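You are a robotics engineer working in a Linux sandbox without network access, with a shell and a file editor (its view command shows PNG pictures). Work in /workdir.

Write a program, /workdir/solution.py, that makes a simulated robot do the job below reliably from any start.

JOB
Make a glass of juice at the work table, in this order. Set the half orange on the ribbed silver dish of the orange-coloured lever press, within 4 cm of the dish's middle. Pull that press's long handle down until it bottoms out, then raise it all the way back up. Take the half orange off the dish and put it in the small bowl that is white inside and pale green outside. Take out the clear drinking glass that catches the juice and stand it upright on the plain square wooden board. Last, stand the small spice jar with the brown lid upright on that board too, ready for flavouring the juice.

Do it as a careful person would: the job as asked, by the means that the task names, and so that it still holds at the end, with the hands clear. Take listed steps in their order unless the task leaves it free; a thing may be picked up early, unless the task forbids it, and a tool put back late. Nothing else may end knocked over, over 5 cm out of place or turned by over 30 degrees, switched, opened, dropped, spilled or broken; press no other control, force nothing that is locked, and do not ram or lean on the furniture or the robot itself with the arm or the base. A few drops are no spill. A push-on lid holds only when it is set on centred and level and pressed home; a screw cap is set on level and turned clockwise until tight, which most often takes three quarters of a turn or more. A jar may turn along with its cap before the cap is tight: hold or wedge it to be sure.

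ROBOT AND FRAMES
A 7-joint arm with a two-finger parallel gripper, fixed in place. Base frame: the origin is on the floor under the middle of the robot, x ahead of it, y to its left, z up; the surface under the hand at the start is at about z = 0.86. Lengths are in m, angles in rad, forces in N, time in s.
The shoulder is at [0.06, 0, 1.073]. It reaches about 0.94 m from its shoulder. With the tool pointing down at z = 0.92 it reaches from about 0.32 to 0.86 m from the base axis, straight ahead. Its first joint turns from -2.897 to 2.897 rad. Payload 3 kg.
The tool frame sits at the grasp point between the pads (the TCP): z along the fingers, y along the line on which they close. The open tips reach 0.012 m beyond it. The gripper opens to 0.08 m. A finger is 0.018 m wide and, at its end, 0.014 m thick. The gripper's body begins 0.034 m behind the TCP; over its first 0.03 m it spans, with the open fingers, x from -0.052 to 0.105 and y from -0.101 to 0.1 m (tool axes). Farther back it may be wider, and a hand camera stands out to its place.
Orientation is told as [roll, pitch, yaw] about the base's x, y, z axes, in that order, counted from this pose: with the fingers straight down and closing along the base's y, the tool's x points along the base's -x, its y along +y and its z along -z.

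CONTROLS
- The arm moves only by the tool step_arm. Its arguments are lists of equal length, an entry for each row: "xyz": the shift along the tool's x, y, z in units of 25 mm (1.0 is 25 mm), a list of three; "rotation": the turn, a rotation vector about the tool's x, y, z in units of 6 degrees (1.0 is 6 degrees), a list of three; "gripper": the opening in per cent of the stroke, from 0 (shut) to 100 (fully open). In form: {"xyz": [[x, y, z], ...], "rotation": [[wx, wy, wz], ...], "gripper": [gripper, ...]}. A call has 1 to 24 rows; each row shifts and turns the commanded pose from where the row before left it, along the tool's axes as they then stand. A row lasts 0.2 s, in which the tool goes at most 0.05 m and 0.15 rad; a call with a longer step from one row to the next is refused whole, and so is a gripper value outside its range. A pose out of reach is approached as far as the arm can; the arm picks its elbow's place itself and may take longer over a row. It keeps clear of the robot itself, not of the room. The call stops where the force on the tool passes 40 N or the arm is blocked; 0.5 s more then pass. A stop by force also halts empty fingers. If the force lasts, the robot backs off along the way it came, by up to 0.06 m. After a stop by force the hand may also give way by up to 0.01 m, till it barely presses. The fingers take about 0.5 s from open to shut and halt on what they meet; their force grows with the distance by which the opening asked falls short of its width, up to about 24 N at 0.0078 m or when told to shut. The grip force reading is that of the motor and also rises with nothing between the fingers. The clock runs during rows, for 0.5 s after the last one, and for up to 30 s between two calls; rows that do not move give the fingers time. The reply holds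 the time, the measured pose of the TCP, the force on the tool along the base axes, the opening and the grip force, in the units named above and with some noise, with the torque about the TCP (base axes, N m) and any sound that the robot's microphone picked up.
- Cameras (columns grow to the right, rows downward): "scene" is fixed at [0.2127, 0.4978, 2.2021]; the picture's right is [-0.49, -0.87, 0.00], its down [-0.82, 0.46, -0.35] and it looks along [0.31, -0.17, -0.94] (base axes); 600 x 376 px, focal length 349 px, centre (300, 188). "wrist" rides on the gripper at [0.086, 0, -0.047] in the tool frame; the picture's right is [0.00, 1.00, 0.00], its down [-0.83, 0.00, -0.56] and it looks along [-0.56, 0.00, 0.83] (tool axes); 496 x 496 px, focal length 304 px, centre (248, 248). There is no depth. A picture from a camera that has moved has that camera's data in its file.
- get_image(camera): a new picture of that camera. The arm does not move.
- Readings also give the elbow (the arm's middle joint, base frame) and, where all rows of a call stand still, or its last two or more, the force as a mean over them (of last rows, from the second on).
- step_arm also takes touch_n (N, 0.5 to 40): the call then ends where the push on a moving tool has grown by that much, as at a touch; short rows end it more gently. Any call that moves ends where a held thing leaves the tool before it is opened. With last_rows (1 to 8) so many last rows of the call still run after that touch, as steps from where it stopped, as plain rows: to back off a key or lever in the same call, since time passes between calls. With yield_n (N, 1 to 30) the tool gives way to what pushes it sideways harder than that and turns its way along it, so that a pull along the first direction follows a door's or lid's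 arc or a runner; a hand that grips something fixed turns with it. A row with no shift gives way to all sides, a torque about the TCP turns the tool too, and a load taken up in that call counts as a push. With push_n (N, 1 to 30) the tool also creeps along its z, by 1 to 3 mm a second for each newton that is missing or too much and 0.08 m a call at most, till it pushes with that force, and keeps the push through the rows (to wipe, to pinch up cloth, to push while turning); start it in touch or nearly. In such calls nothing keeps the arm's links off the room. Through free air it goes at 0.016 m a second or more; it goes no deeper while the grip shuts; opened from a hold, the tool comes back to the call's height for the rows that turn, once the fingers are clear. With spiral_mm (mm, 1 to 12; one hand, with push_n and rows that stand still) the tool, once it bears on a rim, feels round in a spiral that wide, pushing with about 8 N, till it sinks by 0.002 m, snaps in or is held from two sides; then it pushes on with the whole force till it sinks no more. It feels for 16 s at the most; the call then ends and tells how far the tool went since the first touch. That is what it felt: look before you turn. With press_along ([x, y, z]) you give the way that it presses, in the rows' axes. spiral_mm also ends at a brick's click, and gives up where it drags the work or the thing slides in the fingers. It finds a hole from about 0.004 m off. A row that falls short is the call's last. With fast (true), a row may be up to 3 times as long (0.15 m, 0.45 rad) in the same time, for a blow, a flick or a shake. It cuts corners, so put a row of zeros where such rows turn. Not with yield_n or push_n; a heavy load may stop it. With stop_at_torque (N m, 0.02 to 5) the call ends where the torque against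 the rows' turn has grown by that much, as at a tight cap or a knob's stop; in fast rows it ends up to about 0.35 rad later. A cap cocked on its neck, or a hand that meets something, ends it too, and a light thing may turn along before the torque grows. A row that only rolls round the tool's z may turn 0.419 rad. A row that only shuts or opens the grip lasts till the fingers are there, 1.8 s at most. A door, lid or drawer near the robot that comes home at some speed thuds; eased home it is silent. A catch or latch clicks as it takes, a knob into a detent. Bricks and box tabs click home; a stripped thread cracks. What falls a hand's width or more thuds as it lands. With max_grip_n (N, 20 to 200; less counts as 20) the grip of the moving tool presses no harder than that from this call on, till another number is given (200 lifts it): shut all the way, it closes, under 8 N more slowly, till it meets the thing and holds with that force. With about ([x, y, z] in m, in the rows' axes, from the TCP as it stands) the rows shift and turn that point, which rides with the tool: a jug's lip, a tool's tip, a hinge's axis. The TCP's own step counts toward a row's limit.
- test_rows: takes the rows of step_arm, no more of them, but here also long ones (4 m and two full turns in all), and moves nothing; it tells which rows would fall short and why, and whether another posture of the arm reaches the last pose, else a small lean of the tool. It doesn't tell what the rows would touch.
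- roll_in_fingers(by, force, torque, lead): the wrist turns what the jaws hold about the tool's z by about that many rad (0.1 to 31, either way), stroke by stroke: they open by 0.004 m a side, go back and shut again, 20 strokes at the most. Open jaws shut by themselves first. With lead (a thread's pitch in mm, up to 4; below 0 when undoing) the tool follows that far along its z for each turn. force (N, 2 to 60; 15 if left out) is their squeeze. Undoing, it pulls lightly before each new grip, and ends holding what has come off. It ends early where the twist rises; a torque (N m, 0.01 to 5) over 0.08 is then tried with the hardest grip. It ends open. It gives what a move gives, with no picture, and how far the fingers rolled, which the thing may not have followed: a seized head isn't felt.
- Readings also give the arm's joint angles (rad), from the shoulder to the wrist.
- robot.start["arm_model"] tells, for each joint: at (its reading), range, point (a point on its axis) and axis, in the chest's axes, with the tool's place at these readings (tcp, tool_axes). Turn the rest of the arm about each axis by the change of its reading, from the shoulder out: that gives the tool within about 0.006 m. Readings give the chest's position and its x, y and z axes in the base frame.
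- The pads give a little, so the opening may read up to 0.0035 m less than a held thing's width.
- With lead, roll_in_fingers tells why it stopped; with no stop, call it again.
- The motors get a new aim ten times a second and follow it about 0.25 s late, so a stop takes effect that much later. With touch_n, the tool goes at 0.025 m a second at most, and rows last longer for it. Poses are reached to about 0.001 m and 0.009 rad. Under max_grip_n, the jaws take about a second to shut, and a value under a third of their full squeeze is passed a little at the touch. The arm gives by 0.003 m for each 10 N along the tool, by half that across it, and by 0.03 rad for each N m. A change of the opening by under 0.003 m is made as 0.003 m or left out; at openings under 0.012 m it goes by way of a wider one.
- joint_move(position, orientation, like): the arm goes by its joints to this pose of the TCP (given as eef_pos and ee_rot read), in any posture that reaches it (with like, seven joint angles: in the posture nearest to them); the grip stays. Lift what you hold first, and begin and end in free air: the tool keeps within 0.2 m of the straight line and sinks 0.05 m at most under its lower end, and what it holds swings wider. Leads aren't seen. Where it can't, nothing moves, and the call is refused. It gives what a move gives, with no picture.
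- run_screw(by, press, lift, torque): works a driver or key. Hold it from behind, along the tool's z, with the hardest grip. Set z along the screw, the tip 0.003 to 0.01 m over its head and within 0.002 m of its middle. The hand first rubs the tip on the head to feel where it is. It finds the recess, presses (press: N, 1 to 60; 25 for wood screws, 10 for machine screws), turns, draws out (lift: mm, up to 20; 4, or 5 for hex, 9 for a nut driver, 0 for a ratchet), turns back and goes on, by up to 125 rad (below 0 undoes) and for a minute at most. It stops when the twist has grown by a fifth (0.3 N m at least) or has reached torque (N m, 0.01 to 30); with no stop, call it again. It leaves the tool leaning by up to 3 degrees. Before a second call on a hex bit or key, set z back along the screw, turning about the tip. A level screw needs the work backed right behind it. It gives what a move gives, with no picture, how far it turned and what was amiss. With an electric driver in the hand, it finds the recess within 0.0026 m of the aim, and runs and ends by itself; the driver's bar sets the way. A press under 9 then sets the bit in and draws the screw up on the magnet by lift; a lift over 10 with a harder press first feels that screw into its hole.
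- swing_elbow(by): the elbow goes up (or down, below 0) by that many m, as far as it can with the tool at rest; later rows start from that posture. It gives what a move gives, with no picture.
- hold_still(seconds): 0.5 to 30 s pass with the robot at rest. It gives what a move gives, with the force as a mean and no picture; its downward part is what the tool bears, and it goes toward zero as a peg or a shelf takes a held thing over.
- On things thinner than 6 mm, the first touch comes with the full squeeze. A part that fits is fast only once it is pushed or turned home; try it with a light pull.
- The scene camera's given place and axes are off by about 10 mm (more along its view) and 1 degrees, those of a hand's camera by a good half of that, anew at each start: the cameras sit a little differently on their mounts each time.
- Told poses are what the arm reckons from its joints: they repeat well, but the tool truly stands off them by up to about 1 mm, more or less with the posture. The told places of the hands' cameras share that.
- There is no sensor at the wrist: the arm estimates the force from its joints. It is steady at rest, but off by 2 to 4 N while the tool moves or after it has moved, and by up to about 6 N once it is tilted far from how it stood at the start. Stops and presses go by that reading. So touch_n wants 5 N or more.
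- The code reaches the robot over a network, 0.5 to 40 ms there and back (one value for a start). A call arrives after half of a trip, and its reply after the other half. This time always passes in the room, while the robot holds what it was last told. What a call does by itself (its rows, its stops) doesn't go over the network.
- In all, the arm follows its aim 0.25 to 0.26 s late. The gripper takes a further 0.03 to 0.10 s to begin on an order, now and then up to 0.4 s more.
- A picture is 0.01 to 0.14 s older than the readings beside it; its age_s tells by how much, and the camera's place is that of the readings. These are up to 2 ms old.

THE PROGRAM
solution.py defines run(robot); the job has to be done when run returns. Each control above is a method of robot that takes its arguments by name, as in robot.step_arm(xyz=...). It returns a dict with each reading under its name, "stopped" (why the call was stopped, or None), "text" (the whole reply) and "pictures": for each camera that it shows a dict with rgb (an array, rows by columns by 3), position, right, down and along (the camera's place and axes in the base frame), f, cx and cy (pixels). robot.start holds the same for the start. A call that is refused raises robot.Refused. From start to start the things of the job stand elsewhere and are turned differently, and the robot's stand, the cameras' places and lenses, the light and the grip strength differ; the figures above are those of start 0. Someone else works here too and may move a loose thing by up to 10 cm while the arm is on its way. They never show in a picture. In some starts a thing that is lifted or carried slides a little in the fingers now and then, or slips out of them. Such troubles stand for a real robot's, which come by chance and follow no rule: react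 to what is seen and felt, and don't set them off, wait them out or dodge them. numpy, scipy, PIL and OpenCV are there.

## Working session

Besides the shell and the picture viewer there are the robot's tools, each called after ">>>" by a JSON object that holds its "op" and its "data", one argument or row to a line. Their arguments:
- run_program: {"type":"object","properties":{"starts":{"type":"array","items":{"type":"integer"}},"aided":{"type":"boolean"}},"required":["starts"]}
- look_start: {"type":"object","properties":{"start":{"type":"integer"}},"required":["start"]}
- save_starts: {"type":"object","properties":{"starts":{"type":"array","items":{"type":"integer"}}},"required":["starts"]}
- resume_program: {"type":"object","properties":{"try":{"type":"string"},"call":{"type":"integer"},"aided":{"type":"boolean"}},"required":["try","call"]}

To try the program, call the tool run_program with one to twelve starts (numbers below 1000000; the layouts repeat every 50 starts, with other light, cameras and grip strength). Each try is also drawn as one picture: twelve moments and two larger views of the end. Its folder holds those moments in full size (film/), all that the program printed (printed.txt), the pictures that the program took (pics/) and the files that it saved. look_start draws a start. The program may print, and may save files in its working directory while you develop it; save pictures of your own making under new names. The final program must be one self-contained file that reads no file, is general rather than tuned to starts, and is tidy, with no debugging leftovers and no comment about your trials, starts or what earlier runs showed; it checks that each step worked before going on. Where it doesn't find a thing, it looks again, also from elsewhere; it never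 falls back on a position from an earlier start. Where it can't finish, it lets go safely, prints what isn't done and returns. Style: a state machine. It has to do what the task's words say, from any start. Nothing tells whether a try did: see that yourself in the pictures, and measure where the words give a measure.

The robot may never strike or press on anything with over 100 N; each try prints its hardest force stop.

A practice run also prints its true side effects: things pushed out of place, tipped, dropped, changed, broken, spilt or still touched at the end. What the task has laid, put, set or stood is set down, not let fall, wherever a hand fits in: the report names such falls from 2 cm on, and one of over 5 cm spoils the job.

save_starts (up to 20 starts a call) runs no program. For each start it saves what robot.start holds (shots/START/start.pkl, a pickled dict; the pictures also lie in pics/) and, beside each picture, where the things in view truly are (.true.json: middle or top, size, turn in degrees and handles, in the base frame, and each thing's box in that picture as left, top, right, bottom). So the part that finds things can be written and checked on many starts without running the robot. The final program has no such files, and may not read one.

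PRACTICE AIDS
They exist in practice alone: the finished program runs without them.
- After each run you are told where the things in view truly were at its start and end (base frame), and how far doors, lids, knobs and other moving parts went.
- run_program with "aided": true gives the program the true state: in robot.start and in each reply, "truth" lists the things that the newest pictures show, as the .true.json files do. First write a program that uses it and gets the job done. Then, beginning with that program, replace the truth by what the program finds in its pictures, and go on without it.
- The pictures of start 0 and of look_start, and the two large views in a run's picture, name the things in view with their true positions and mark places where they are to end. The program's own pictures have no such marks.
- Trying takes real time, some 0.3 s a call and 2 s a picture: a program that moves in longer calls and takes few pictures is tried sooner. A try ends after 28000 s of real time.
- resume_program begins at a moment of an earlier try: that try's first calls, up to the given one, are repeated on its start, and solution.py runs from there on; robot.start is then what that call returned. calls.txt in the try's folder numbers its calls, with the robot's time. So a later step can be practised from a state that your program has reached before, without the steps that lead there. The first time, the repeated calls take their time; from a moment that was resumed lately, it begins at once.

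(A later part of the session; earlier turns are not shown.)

View /workdir/pics/m.png

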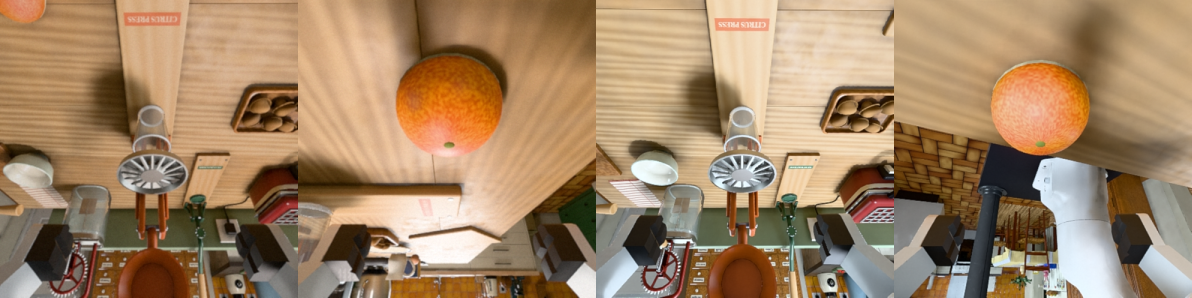

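```bash
cd /workdir; ls; ls src dev; wc -l src/*.py; cat dev/mk.sh; cat src/p1_geometry.py src/p2_arm.py
```

```text
dev
pics
runs
shots
solution.py
src
start0
dev:
C.pkl
T50.pkl
cal.py
creep.py
e1.py
e2.py
e3.py
e4.py
e5.py
e6.py
e7.py
e8.py
f1.py
f2.py
gl.py
hook.py
k1.py
k2.py
ld.py
lg.py
lib0.py
mk.sh
mont.py
pk.py
pl.sh
rect.py
rv.py
sim.py
t1.py
t10.py
t11.py
t12.py
t13.py
t14.py
t15.py
t2.py
t3.py
t4.py
t5.py
t6.py
t7.py
t8.py
t9.py
truth.py

src:
p1_geometry.py
p2_arm.py
p3_views.py
p3b_shapes.py
p4_eyes.py
p5_plan.py
p6_job.py
  139 src/p1_geometry.py
  156 src/p2_arm.py
  148 src/p3_views.py
   77 src/p3b_shapes.py
   39 src/p4_eyes.py
  138 src/p5_plan.py
  347 src/p6_job.py
 1044 total
#!/bin/bash
# mk.sh truth|dev|final
cd /workdir
cat src/p[1-9]*.py > solution.py
if [ "$1" = truth ]; then echo "USE_TRUTH=True" >> solution.py; cat dev/hook.py >> solution.py; fi
if [ "$1" = dev ]; then echo "USE_TRUTH=False" >> solution.py; cat dev/hook.py >> solution.py; fi
python -c "import solution"
"""Makes a glass of juice with the lever press and sets glass and spice jar on the board."""
from dataclasses import dataclass
from itertools import combinations, product

import cv2
import numpy as np
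from scipy.ndimage import distance_transform_edt, map_coordinates
from scipy.optimize import least_squares
from scipy.spatial.transform import Rotation

# ---------------------------------------------------------------------------------------------
# Sizes (m) and frames
# ---------------------------------------------------------------------------------------------
DEG = np.pi / 180
UP = np.array([0.0, 0.0, 1.0])
TABLE = 0.86
ARM_AXIS = np.array([0.06, 0.0, 0.0])
FINGERS_DOWN = np.diag([-1.0, 1.0, -1.0])
STROKE = 0.08
CAMERA_IN_TOOL = np.array([0.086, 0.0, -0.047])
FINGER_MARKS = np.array([[0.009, -0.05, 0.01], [0.009, 0.05, 0.01]])  # on the open tips

ORANGE_RADIUS = 0.037
BOWL_RADIUS, BOWL_HEIGHT = 0.058, 0.061
JAR_RADIUS, JAR_HEIGHT, LID_RADIUS = 0.022, 0.087, 0.019
GLASS_RADIUS, GLASS_HEIGHT = 0.034, 0.095
BOARD_HALF, BOARD_TOP = (0.100, 0.095), TABLE + 0.012
DISH_RADIUS, DISH_TOP = 0.055, TABLE + 0.169
PLINTH_TOP = TABLE + 0.016


def unit(v):
    v = np.asarray(v, float)
    return v / np.linalg.norm(v, axis=-1, keepdims=True)


def at_height(point, z):
    return np.array([point[0], point[1], z])


def gap(a, b):
    """Horizontal distance between two points."""
    return float(np.hypot(a[0] - b[0], a[1] - b[1]))


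def compass(heading):
    """Horizontal unit vector(s) for a heading."""
    heading = np.asarray(heading, float)
    return np.stack([np.cos(heading), np.sin(heading), np.zeros_like(heading)], -1)


def bearing(point):
    """Heading of a point as seen from the arm's first joint."""
    return float(np.arctan2(point[1] - ARM_AXIS[1], point[0] - ARM_AXIS[0]))


def wrapped(angle, middle=0.0):
    return (angle - middle + np.pi) % (2 * np.pi) - np.pi + middle


@dataclass
class Pose:
    """A tool pose. With no roll the fingers close horizontally; at a pitch of 90 degrees they
    point straight down, and the hand camera trails behind the heading."""
    point: np.ndarray
    heading: float
    pitch: float
    roll: float = 0.0

    @staticmethod
    def stacked_axes(poses):
        angles = [(p.heading, p.pitch - np.pi / 2, -p.roll) for p in poses]
        return Rotation.from_euler("ZYX", angles).as_matrix() @ FINGERS_DOWN

    @property
    def axes(self):
        return self.stacked_axes([self])[0]

    @classmethod
    def from_axes(cls, point, axes):
        heading, pitch, roll = Rotation.from_matrix(axes @ FINGERS_DOWN).as_euler("ZYX")
        return cls(np.array(point, float), heading, pitch + np.pi / 2, -roll)

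    @classmethod
    def for_camera(cls, place, heading, pitch):
        """The pose that brings the hand camera to the given place."""
        pose = cls(np.array(place, float), heading, pitch)
        return pose.shifted(-pose.axes @ CAMERA_IN_TOOL)

    def shifted(self, by):
        return Pose(self.point + by, self.heading, self.pitch, self.roll)

    def at(self, z):
        return self.shifted((z - self.point[2]) * UP)

    def backed(self, distance):
        """Drawn back along the fingers."""
        return self.shifted(-distance * self.axes[:, 2])


@dataclass
class Frame:
    """A tool pose given by its axes."""
    point: np.ndarray
    axes: np.ndarray

    def shifted(self, by):
        return Frame(self.point + by, self.axes)

    def backed(self, distance):
        return self.shifted(-distance * self.axes[:, 2])


def unwound(pose):
    """The pose's heading, counted within the range through which the wrist can turn."""
    return wrapped(pose.heading, bearing(pose.point) + 45 * DEG)


def between(a, b, count):
    """Poses along the straight way from a to b, without a."""
    first, last = (np.r_[p.point, unwound(p), p.pitch, p.roll] for p in (a, b))
    return [Pose(v[:3], *v[3:]) for v in np.linspace(first, last, count + 1)[1:]]


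def route(poses, count=6):
    """Poses along the straight ways through the given poses, without the first."""
    return [p for a, b in zip(poses, poses[1:]) for p in between(a, b, count)]


@dataclass
class Place:
    """Where a thing stands: the middle of its foot, and how it is turned."""
    point: np.ndarray
    heading: float = 0.0

    def local(self, ahead, left, z):
        """A point given by its offset from the thing, in the thing's own directions."""
        offset = ahead * compass(self.heading) + left * compass(self.heading + np.pi / 2)
        return at_height(self.point + offset, z)


# ---------------------------------------------------------------------------------------------
# The arm: its shape, its reach and its motions
# ---------------------------------------------------------------------------------------------
NO_LOAD = np.zeros((0, 4))


class Trouble(Exception):
    """A step did not go as it should."""


def hand_spheres(opening):
    """Spheres (x, y, z, radius) in the tool frame that cover the hand and the last link."""
    spheres = []
    for side in (-1, 1):
        spheres += [(0, side * (opening / 2 + 0.006), 0.003, 0.009),
                    (0, side * (opening / 2 + 0.012), -0.022, 0.013)]
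    spheres += [(0, y, -0.054, 0.021) for y in np.linspace(-0.084, 0.084, 8)]
    spheres += [(0, y, -0.080, 0.030) for y in np.linspace(-0.072, 0.072, 5)]
    spheres += [(-0.036, 0, -0.060, 0.021), (0.090, 0, -0.064, 0.020), (0.055, 0, -0.080, 0.012),
                (0, 0, -0.130, 0.047), (0, -0.065, -0.125, 0.027), (0, 0, -0.170, 0.047),
                (0, 0, -0.210, 0.053), (0, 0, -0.240, 0.050)]
    return np.array(spheres)


class ArmModel:
    """Kinematics for many postures at once, used to compare ways before taking one."""
    # Spheres on the forearm: along it from the wrist, along the wrist's axis, radius.
    FOREARM = np.array([(0, 0, 0.056), (0, 0.075, 0.056), (-0.10, 0.08, 0.04),
                        (-0.20, 0.02, 0.06), (-0.28, 0, 0.06)])

    def __init__(self, start):
        model, chest = start["arm_model"], np.array(start["chest position"])
        self.at = np.array(model["at"])
        self.low, self.high = np.array(model["range"]).T
        self.points, self.axes = np.array(model["point"]) + chest, unit(model["axis"])
        self.tcp = np.array(model["tcp"]) + chest
        self.tool = Rotation.from_matrix(np.array(model["tool_axes"]).T).as_matrix()

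    def forward(self, joints):
        """Tool point, tool axes, and a point and the axis of each joint."""
        turn = np.broadcast_to(np.eye(3), (len(joints), 3, 3))
        shift = np.zeros((len(joints), 3))
        points, axes = [], []
        for point, axis, angle in zip(self.points, self.axes, (joints - self.at).T):
            points.append(turn @ point + shift)
            axes.append(turn @ axis)
            turn = turn @ Rotation.from_rotvec(angle[:, None] * axis).as_matrix()
            shift = points[-1] - turn @ point
        return turn @ self.tcp + shift, turn @ self.tool, np.stack(points, 1), np.stack(axes, 1)

    def approach(self, joints, point, axes, rounds=6):
        """The postures nearest to the given ones for these tool poses, and what they miss by."""
        for _ in range(rounds):
            tcp, tool, pivots, hinges = self.forward(joints)
            twist = Rotation.from_matrix(axes @ tool.transpose(0, 2, 1)).as_rotvec()
            error = np.concatenate([point - tcp, 0.3 * twist], 1)
            effect = np.concatenate([np.cross(hinges, tcp[:, None] - pivots), 0.3 * hinges], 2)
            miss = np.linalg.norm(error, axis=1)
            normal = effect.transpose(0, 2, 1) @ effect
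            normal += (1e-4 + 0.02 * miss)[:, None, None] * np.eye(6)
            step = (effect @ np.linalg.solve(normal, error[..., None]))[..., 0]
            joints = np.clip(joints + step, self.low, self.high)
        return joints, miss

    def spheres(self, joints, hand):
        """Centres and radii of the hand's spheres and of those that cover the forearm."""
        tcp, tool, pivots, hinges = self.forward(joints)
        centres = tcp[:, None] + hand[:, :3] @ tool.transpose(0, 2, 1)
        forearm = pivots[:, 4, None] + self.FOREARM[:, :2] @ hinges[:, 4:6]
        return np.concatenate([centres, forearm], 1), np.r_[hand[:, 3], self.FOREARM[:, 2]]

    def slack(self, joints):
        """How far the postures are from a joint's limit or the stretched arm (rad)."""
        to_limit = np.minimum(joints - self.low, self.high - joints).min(1)
        return np.minimum(to_limit, joints[:, 3] - 0.55)


class Arm:
    """Moves the real arm and keeps its latest readings."""

    def __init__(self, robot):
        self.robot = robot
        self.model = ArmModel(robot.start)
        self.opening = STROKE
        self.load = NO_LOAD
        self.read(robot.start)
        self.pose = Pose.from_axes(self.point, self.axes)

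    def read(self, reply):
        self.point = np.array(reply["eef_pos"])
        self.axes = Rotation.from_euler("xyz", reply["ee_rot"]).as_matrix() @ FINGERS_DOWN
        self.joints = np.array(reply["joint angles"])
        self.force = np.array(reply["wrist_force"])
        self.width, self.grip_force = reply["width"], reply["finger_force"]
        self.stopped = reply["stopped"]

    def rows(self, frames, stride, twist):
        """Rows of (shift, turn), in the controls' units, from the present pose through frames."""
        point, axes, rows = self.point, self.axes, []
        for frame in frames:
            shift = frame.point - point
            turn = Rotation.from_matrix(axes.T @ frame.axes).as_rotvec()
            count = int(max(np.linalg.norm(shift) / stride, np.linalg.norm(turn) / twist)) + 1
            step = Rotation.from_rotvec(turn / count).as_matrix()
            for _ in range(count):
                rows.append(np.r_[axes.T @ shift / 0.025, turn / (6 * DEG)] / count)
                axes = axes @ step
            point = frame.point
        return rows

    def step(self, rows, **options):
        """Runs rows until they end or the arm is stopped."""
        for first in range(0, len(rows), 24):
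            part = np.array(rows[first:first + 24])
            self.read(self.robot.step_arm(xyz=part[:, :3].tolist(), rotation=part[:, 3:].tolist(),
                                          gripper=[100 * self.opening / STROKE] * len(part),
                                          **options))
            if self.stopped:
                break

    def follow(self, frames, stride=0.04, twist=0.13, **options):
        """Moves through the frames and comes to rest; tells why it was stopped, if it was."""
        self.step(self.rows(frames, stride, twist) + [np.zeros(6)], **options)
        last = frames[-1]
        if isinstance(last, Pose) and not self.stopped:
            self.pose = last
        elif isinstance(last, Pose):
            self.pose = self.nearest_pose(frames)
        return self.stopped

    def nearest_pose(self, poses):
        """The pose on the way through the given poses at which the arm stands."""
        way = [self.pose] + route([self.pose] + poses, 20)
        pose = min(way, key=lambda p: np.linalg.norm(p.point - self.point)
                   + 0.1 * np.linalg.norm(p.axes - self.axes))
        return pose.shifted(self.point - pose.point)

    def travel(self, poses, **options):
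        """Goes straight from pose to pose, turning the wrist the way that it can turn."""
        way = []
        for a, b in zip([self.pose] + poses, poses):
            turn = max(abs(unwound(b) - unwound(a)), abs(b.pitch - a.pitch))
            way += between(a, b, int(turn / (14 * DEG)) + 1)
        return self.follow(way, **options)

    def set_opening(self, opening, **options):
        self.opening = min(opening, STROKE)
        self.step([np.zeros(6)] * 2, **options)

    def rest(self, seconds):
        self.read(self.robot.hold_still(seconds=seconds))

    def raise_elbow(self):
        self.read(self.robot.swing_elbow(by=0.3))
```

```bash
cd /workdir; cat src/p3_views.py src/p3b_shapes.py src/p4_eyes.py
```

```text
# ---------------------------------------------------------------------------------------------
# Pictures of the hand camera: geometry, calibration and depth
# ---------------------------------------------------------------------------------------------
# From the logarithms of red, green and blue to lightness, warmth and redness.
TONES = np.array([[1 / 3, 1, 1], [1 / 3, 0, -1], [1 / 3, -1, 0]], np.float32)


class View:
    """One picture of the hand camera, with the fingers masked out."""

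    def __init__(self, picture, arm_point, arm_axes, width):
        self.rgb = np.asarray(picture["rgb"], np.uint8)
        self.tones = np.log(cv2.GaussianBlur(self.rgb.astype(np.float32), (0, 0), 0.7) + 12) @ TONES
        self.focal = picture["f"]
        self.centre = np.array([picture["cx"], picture["cy"]]) - 0.5
        self.told_place = np.array(picture["position"], float)
        told = np.array([picture["right"], picture["down"], picture["along"]]).T
        self.told_axes = Rotation.from_matrix(told).as_matrix()
        self.tool_axes = arm_axes
        self.remount(np.zeros(6))
        self.open = np.ones(self.rgb.shape[:2], np.float32)
        for side in (-1, 1):
            finger = [(x, side * (width / 2 + y), z) for x in (-0.014, 0.014)
                      for y, z in ((-0.005, 0.018), (0.02, 0.018), (-0.005, -0.01), (0.035, -0.036))]
            self.hide(arm_point + np.array(finger) @ arm_axes.T)

    def remount(self, error):
        """Applies the mount's error: a shift and a turn in the camera's axes."""
        self.place = self.told_place + self.told_axes @ error[:3]
        self.axes = self.told_axes @ Rotation.from_rotvec(error[3:]).as_matrix()

    def hide(self, points):
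        """Masks out what the hull of these points covers."""
        outline = cv2.convexHull(np.clip(self.project(points), -2000, 2000).astype(np.int32))
        cv2.fillConvexPoly(self.open, outline, 0)

    def project(self, points):
        local = (points - self.place) @ self.axes
        return self.centre + self.focal * local[..., :2] / np.maximum(local[..., 2:], 1e-3)

    def rays(self, pixels):
        """Directions through pixels, scaled to a unit of depth."""
        flat = (pixels - self.centre) / self.focal
        return np.concatenate([flat, np.ones_like(flat[..., :1])], -1) @ self.axes.T

    def at(self, image, pixels):
        """The image's values at a 2-D array of pixels, and whether each is in view."""
        pixels = np.clip(pixels, -9, 9999).astype(np.float32)
        seen = cv2.remap(self.open, pixels, None, cv2.INTER_LINEAR) > 0.99
        return cv2.remap(image, pixels, None, cv2.INTER_LINEAR, None, cv2.BORDER_REPLICATE), seen


def shared_spots(views):
    """Spots seen in three views or more, as rows of: spot, view, column and row."""
    sift, matcher = cv2.SIFT_create(900, contrastThreshold=0.015), cv2.BFMatcher()
    found = [sift.detectAndCompute(cv2.cvtColor(v.rgb, cv2.COLOR_RGB2GRAY), v.open.astype(np.uint8))
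             for v in views]
    tracks = {}
    for i, j in product(range(1, len(views), 3), range(len(views))):
        if min(len(found[i][0]), len(found[j][0])) > 1:
            for best, second in matcher.knnMatch(found[i][1], found[j][1], k=2):
                if best.distance < 0.75 * second.distance:
                    sighting = (j, *found[j][0][best.trainIdx].pt)
                    tracks.setdefault((i, best.queryIdx), []).append(sighting)
    long_tracks = [track for track in tracks.values() if len(track) > 3]
    return np.array([(k, *sighting) for k, track in enumerate(long_tracks) for sighting in track])


def finger_marks(views):
    """Where the dark pads meet the white fingers, at the tips. In the mean of many views the
    fingers stay sharp and grey before a warm blur."""
    mean, marks = np.mean([view.tones[300:] for view in views], 0), []
    for side in (1, -1):
        light, warmth, _ = np.moveaxis(mean[:, ::side][:, :145], -1, 0)
        grey = (warmth < 0.5 * np.median(warmth[:20])).astype(np.uint8)
        parts = cv2.connectedComponents(cv2.morphologyEx(grey, cv2.MORPH_OPEN, np.ones((5, 5))))[1]
        finger = parts == parts[170, 5]
        top = np.sort(np.nonzero(finger)[0])[20]
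        outer = finger[top + 5].argmax()
        edge = outer + np.diff(light[top + 3:top + 8, outer:outer + 25].mean(0)).argmin() + 0.5
        marks.append((edge if side > 0 else mean.shape[1] - 1 - edge, 300 + top))
    return np.array(marks)


def mount_error(views):
    """The shift and turn of the camera on its mount that let the rays to each spot meet, and
    that show the open fingers where they are."""
    spots, marks = shared_spots(views), finger_marks(views)
    tips = (FINGER_MARKS - CAMERA_IN_TOOL) @ views[0].tool_axes.T @ views[0].told_axes
    spot, view = spots[:, :2].astype(int).T
    focal = views[0].focal
    local = unit(np.c_[spots[:, 2:] - 0.25 - views[0].centre, np.full(len(spots), focal)])
    told_places = np.array([v.told_place for v in views])[view]
    told_axes = np.array([v.told_axes for v in views])[view]

    def misses(error, weights):
        places = told_places + told_axes @ error[:3]
        rays = (told_axes @ Rotation.from_rotvec(error[3:]).apply(local)[..., None])[..., 0]
        across = weights[:, None, None] * (np.eye(3) - rays[:, :, None] * rays[:, None])
        left, right = np.zeros((spot[-1] + 1, 3, 3)), np.zeros((spot[-1] + 1, 3, 1))
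        np.add.at(left, spot, across)
        np.add.at(right, spot, across @ places[..., None])
        meeting = np.linalg.solve(left + 1e-12 * np.eye(3), right)[spot, :, 0]
        return focal * (unit(meeting - places) - rays)

    def residuals(error, weights):
        seen = Rotation.from_rotvec(-error[3:]).apply(tips - error[:3])
        off = views[0].centre + focal * seen[:, :2] / seen[:, 2:] - marks
        return np.r_[(misses(error, weights) * np.sqrt(weights)[:, None]).ravel(), 5 * off.ravel()]

    error, weights = np.zeros(6), np.ones(len(spots))
    for spread in (30, 10, 5, 3, 2, 1.5, 1, 1):
        weights = 1 / (1 + (misses(error, weights) ** 2).sum(1) / spread ** 2) ** 2
        if spread < 10:
            error = least_squares(residuals, error, x_scale=0.01, max_nfev=3, args=(weights,)).x
    return error


def stereo_points(middle, others):
    """Points in the room that a view and its close neighbours agree on (a sweep of planes)."""
    def detail(view):
        light = np.log(cv2.GaussianBlur(view.rgb.astype(np.float32), (0, 0), 0.7) + 25)
        return light - cv2.GaussianBlur(light, (0, 0), 4)

    rows, columns = middle.open.shape
    pixels = np.dstack(np.meshgrid(np.arange(0, columns, 2.0), np.arange(0, rows, 2.0)))
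    rays = middle.rays(pixels)
    own = detail(middle)[::2, ::2]
    details = [detail(view) for view in others]
    nearness = np.linspace(0.5, 6.0, 84)
    costs = np.zeros((len(nearness), *own.shape[:2]), np.float32)
    for cost, near in zip(costs, nearness):
        for view, image in zip(others, details):
            theirs, seen = view.at(image, view.project(middle.place + rays / near))
            differs = np.where(seen, np.minimum(np.abs(own - theirs).sum(2), 0.4), 0.4)
            cost += cv2.blur(differs.astype(np.float32), (5, 5))
    best, least = costs.argmin(0), costs.min(0)
    elsewhere = np.abs(np.arange(len(nearness))[:, None, None] - best) > 2
    sure = (least < 0.75 * np.where(elsewhere, costs, np.inf).min(0)) & (middle.open[::2, ::2] > 0)
    planes = np.where(sure & (best > 0) & (best < len(nearness) - 1), best, -1).astype(np.int16)
    cv2.filterSpeckles(planes, -1, 25, 1)
    row, column = np.nonzero(planes >= 0)
    before, at, after = (costs[best[row, column] + k, row, column] for k in (-1, 0, 1))
    exact = best[row, column] + 0.5 * (before - after) / (np.maximum(before, after) - at + 1e-6)
    near = np.interp(exact, np.arange(len(nearness)), nearness)
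    return middle.place + rays[row, column] / near[:, None]


# ---------------------------------------------------------------------------------------------
# Outlines of the things, and how well a picture bears them out
# ---------------------------------------------------------------------------------------------
def circle(radius, z):
    return radius * compass(np.arange(0, 360, 7.5) * DEG) + z * UP


def rectangle(back, front, half_width, z):
    return np.array(list(product((back, front), (-half_width, half_width), (z,))))


DOME = np.concatenate([circle(ORANGE_RADIUS * np.cos(a), ORANGE_RADIUS * np.sin(a))
                       for a in np.arange(0, 90, 10) * DEG])
# Each thing's convex parts, as points counted from its foot.
PARTS = {
    "orange": [DOME],
    "bowl": [circle(BOWL_RADIUS, BOWL_HEIGHT)],
    "jar": [circle(LID_RADIUS, JAR_HEIGHT),
            np.r_[circle(JAR_RADIUS, 0), circle(JAR_RADIUS, 0.07), circle(LID_RADIUS, JAR_HEIGHT)]],
    "glass": [circle(GLASS_RADIUS, GLASS_HEIGHT),
              np.r_[circle(0.028, 0), circle(GLASS_RADIUS, GLASS_HEIGHT)]],
    "press": [circle(DISH_RADIUS, DISH_TOP - TABLE), rectangle(-0.22, 0.11, 0.05, PLINTH_TOP - TABLE),
              rectangle(-0.180, -0.164, 0.04, PLINTH_TOP - TABLE)],
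    "board": [rectangle(-BOARD_HALF[0], BOARD_HALF[0], BOARD_HALF[1], 0)],
}


def placed(points, feet, headings):
    """The points of a thing for each of several places."""
    turns = Rotation.from_rotvec(np.outer(headings, UP)).as_matrix()
    return feet[:, None] + points @ turns.transpose(0, 2, 1)


def outline(view, part, place, count=48):
    """Evenly spaced points of a part that lie on its outline in a view, and the outward
    directions in the picture."""
    pixels = view.project(placed(part, place.point[None], [place.heading])[0])
    corners = cv2.convexHull(pixels.astype(np.float32), returnPoints=False)[:, 0]
    corners = np.r_[corners, corners[0]]
    sides = np.diff(pixels[corners], axis=0)
    lengths = np.r_[0, np.cumsum(np.linalg.norm(sides, axis=1))]
    at = np.interp((np.arange(count) + 0.5) / count * lengths[-1], lengths, np.arange(len(corners)))
    side, share = at.astype(int), (at % 1)[:, None]
    points = part[corners[side]] * (1 - share) + part[corners[side + 1]] * share
    return points, unit(sides[side] @ [[0, -1], [1, 0]])


def edge_support(views, parts, place, feet, headings, reach):
    """For each of several places near a given one: how clearly, from 0 to 1, the views show a
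    change of tone across the parts' outlines."""
    total, count = np.zeros(len(feet)), 1e-6
    for view, part in product(views, parts):
        points, outward = outline(view, part, place)
        pixels = view.project(placed(points, feet, headings))
        (inside, seen), (outside, also) = (view.at(view.tones, pixels + side * reach * outward)
                                           for side in (-1, 1))
        change = ((inside - outside) * (seen & also)[..., None]).reshape(len(feet), -1, 3, 3).mean(2)
        strength = np.linalg.norm(change * [1, 1, 1.5], axis=-1)
        total += (strength / (strength + 0.2)).sum(1)
        count += (seen & also).mean(0).sum() / 3
    return total / count


def fit(views, parts, place, span=0.018, swing=0.0):
    """The place near the given one that the views bear out best, and its support."""
    distance = np.mean([np.linalg.norm(view.place - place.point) for view in views])
    for step in (span / 5, span / 12, span / 36):
        shifts = np.arange(-5, 6) * step
        turns = np.arange(-3, 4) * step / 0.12 if swing else [0.0]
        trials = np.array(list(product(shifts, shifts, [0], turns)))
        feet, headings = place.point + trials[:, :3], place.heading + trials[:, 3]
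        reach = max(1.5, step * views[0].focal / distance)
        support = edge_support(views, parts, place, feet, headings, reach)
        place = Place(feet[support.argmax()], headings[support.argmax()])
    return place, support.max()


class Eyes:
    """Takes pictures with the hand camera and finds things in them."""

    def __init__(self, arm, room):
        self.arm, self.room = arm, room
        self.error = np.zeros(6)
        self.views = [self.view_of(arm.robot.start)]

    def view_of(self, reply):
        arm = self.arm
        view = View(reply["pictures"]["wrist"], arm.point, arm.axes, arm.width)
        view.remount(self.error)
        return view

    def look(self):
        self.views.append(self.view_of(self.arm.robot.get_image(camera="wrist")))
        return self.views[-1]

    def triple(self, heading, go_to=None):
        """Three views from high above, a few centimetres apart."""
        middle = Pose.for_camera(ARM_AXIS + 0.48 * compass(heading) + 1.44 * UP, heading + 170 * DEG, 136 * DEG)
        views = []
        for shift in (0.05 * compass(heading + np.pi / 2), 0 * UP, -0.05 * compass(heading)):
            if go_to and not views:
                go_to(middle.shifted(shift))
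            elif self.arm.travel([middle.shifted(shift)]):
                raise Trouble(self.arm.stopped)
            views.append(self.look())
        return views

    def calibrate(self):
        self.error = mount_error(self.views)
        for view in self.views:
            view.remount(self.error)

    def measure_depth(self, triple):
        self.room.add_points(stereo_points(triple[1], triple[::2]))
```

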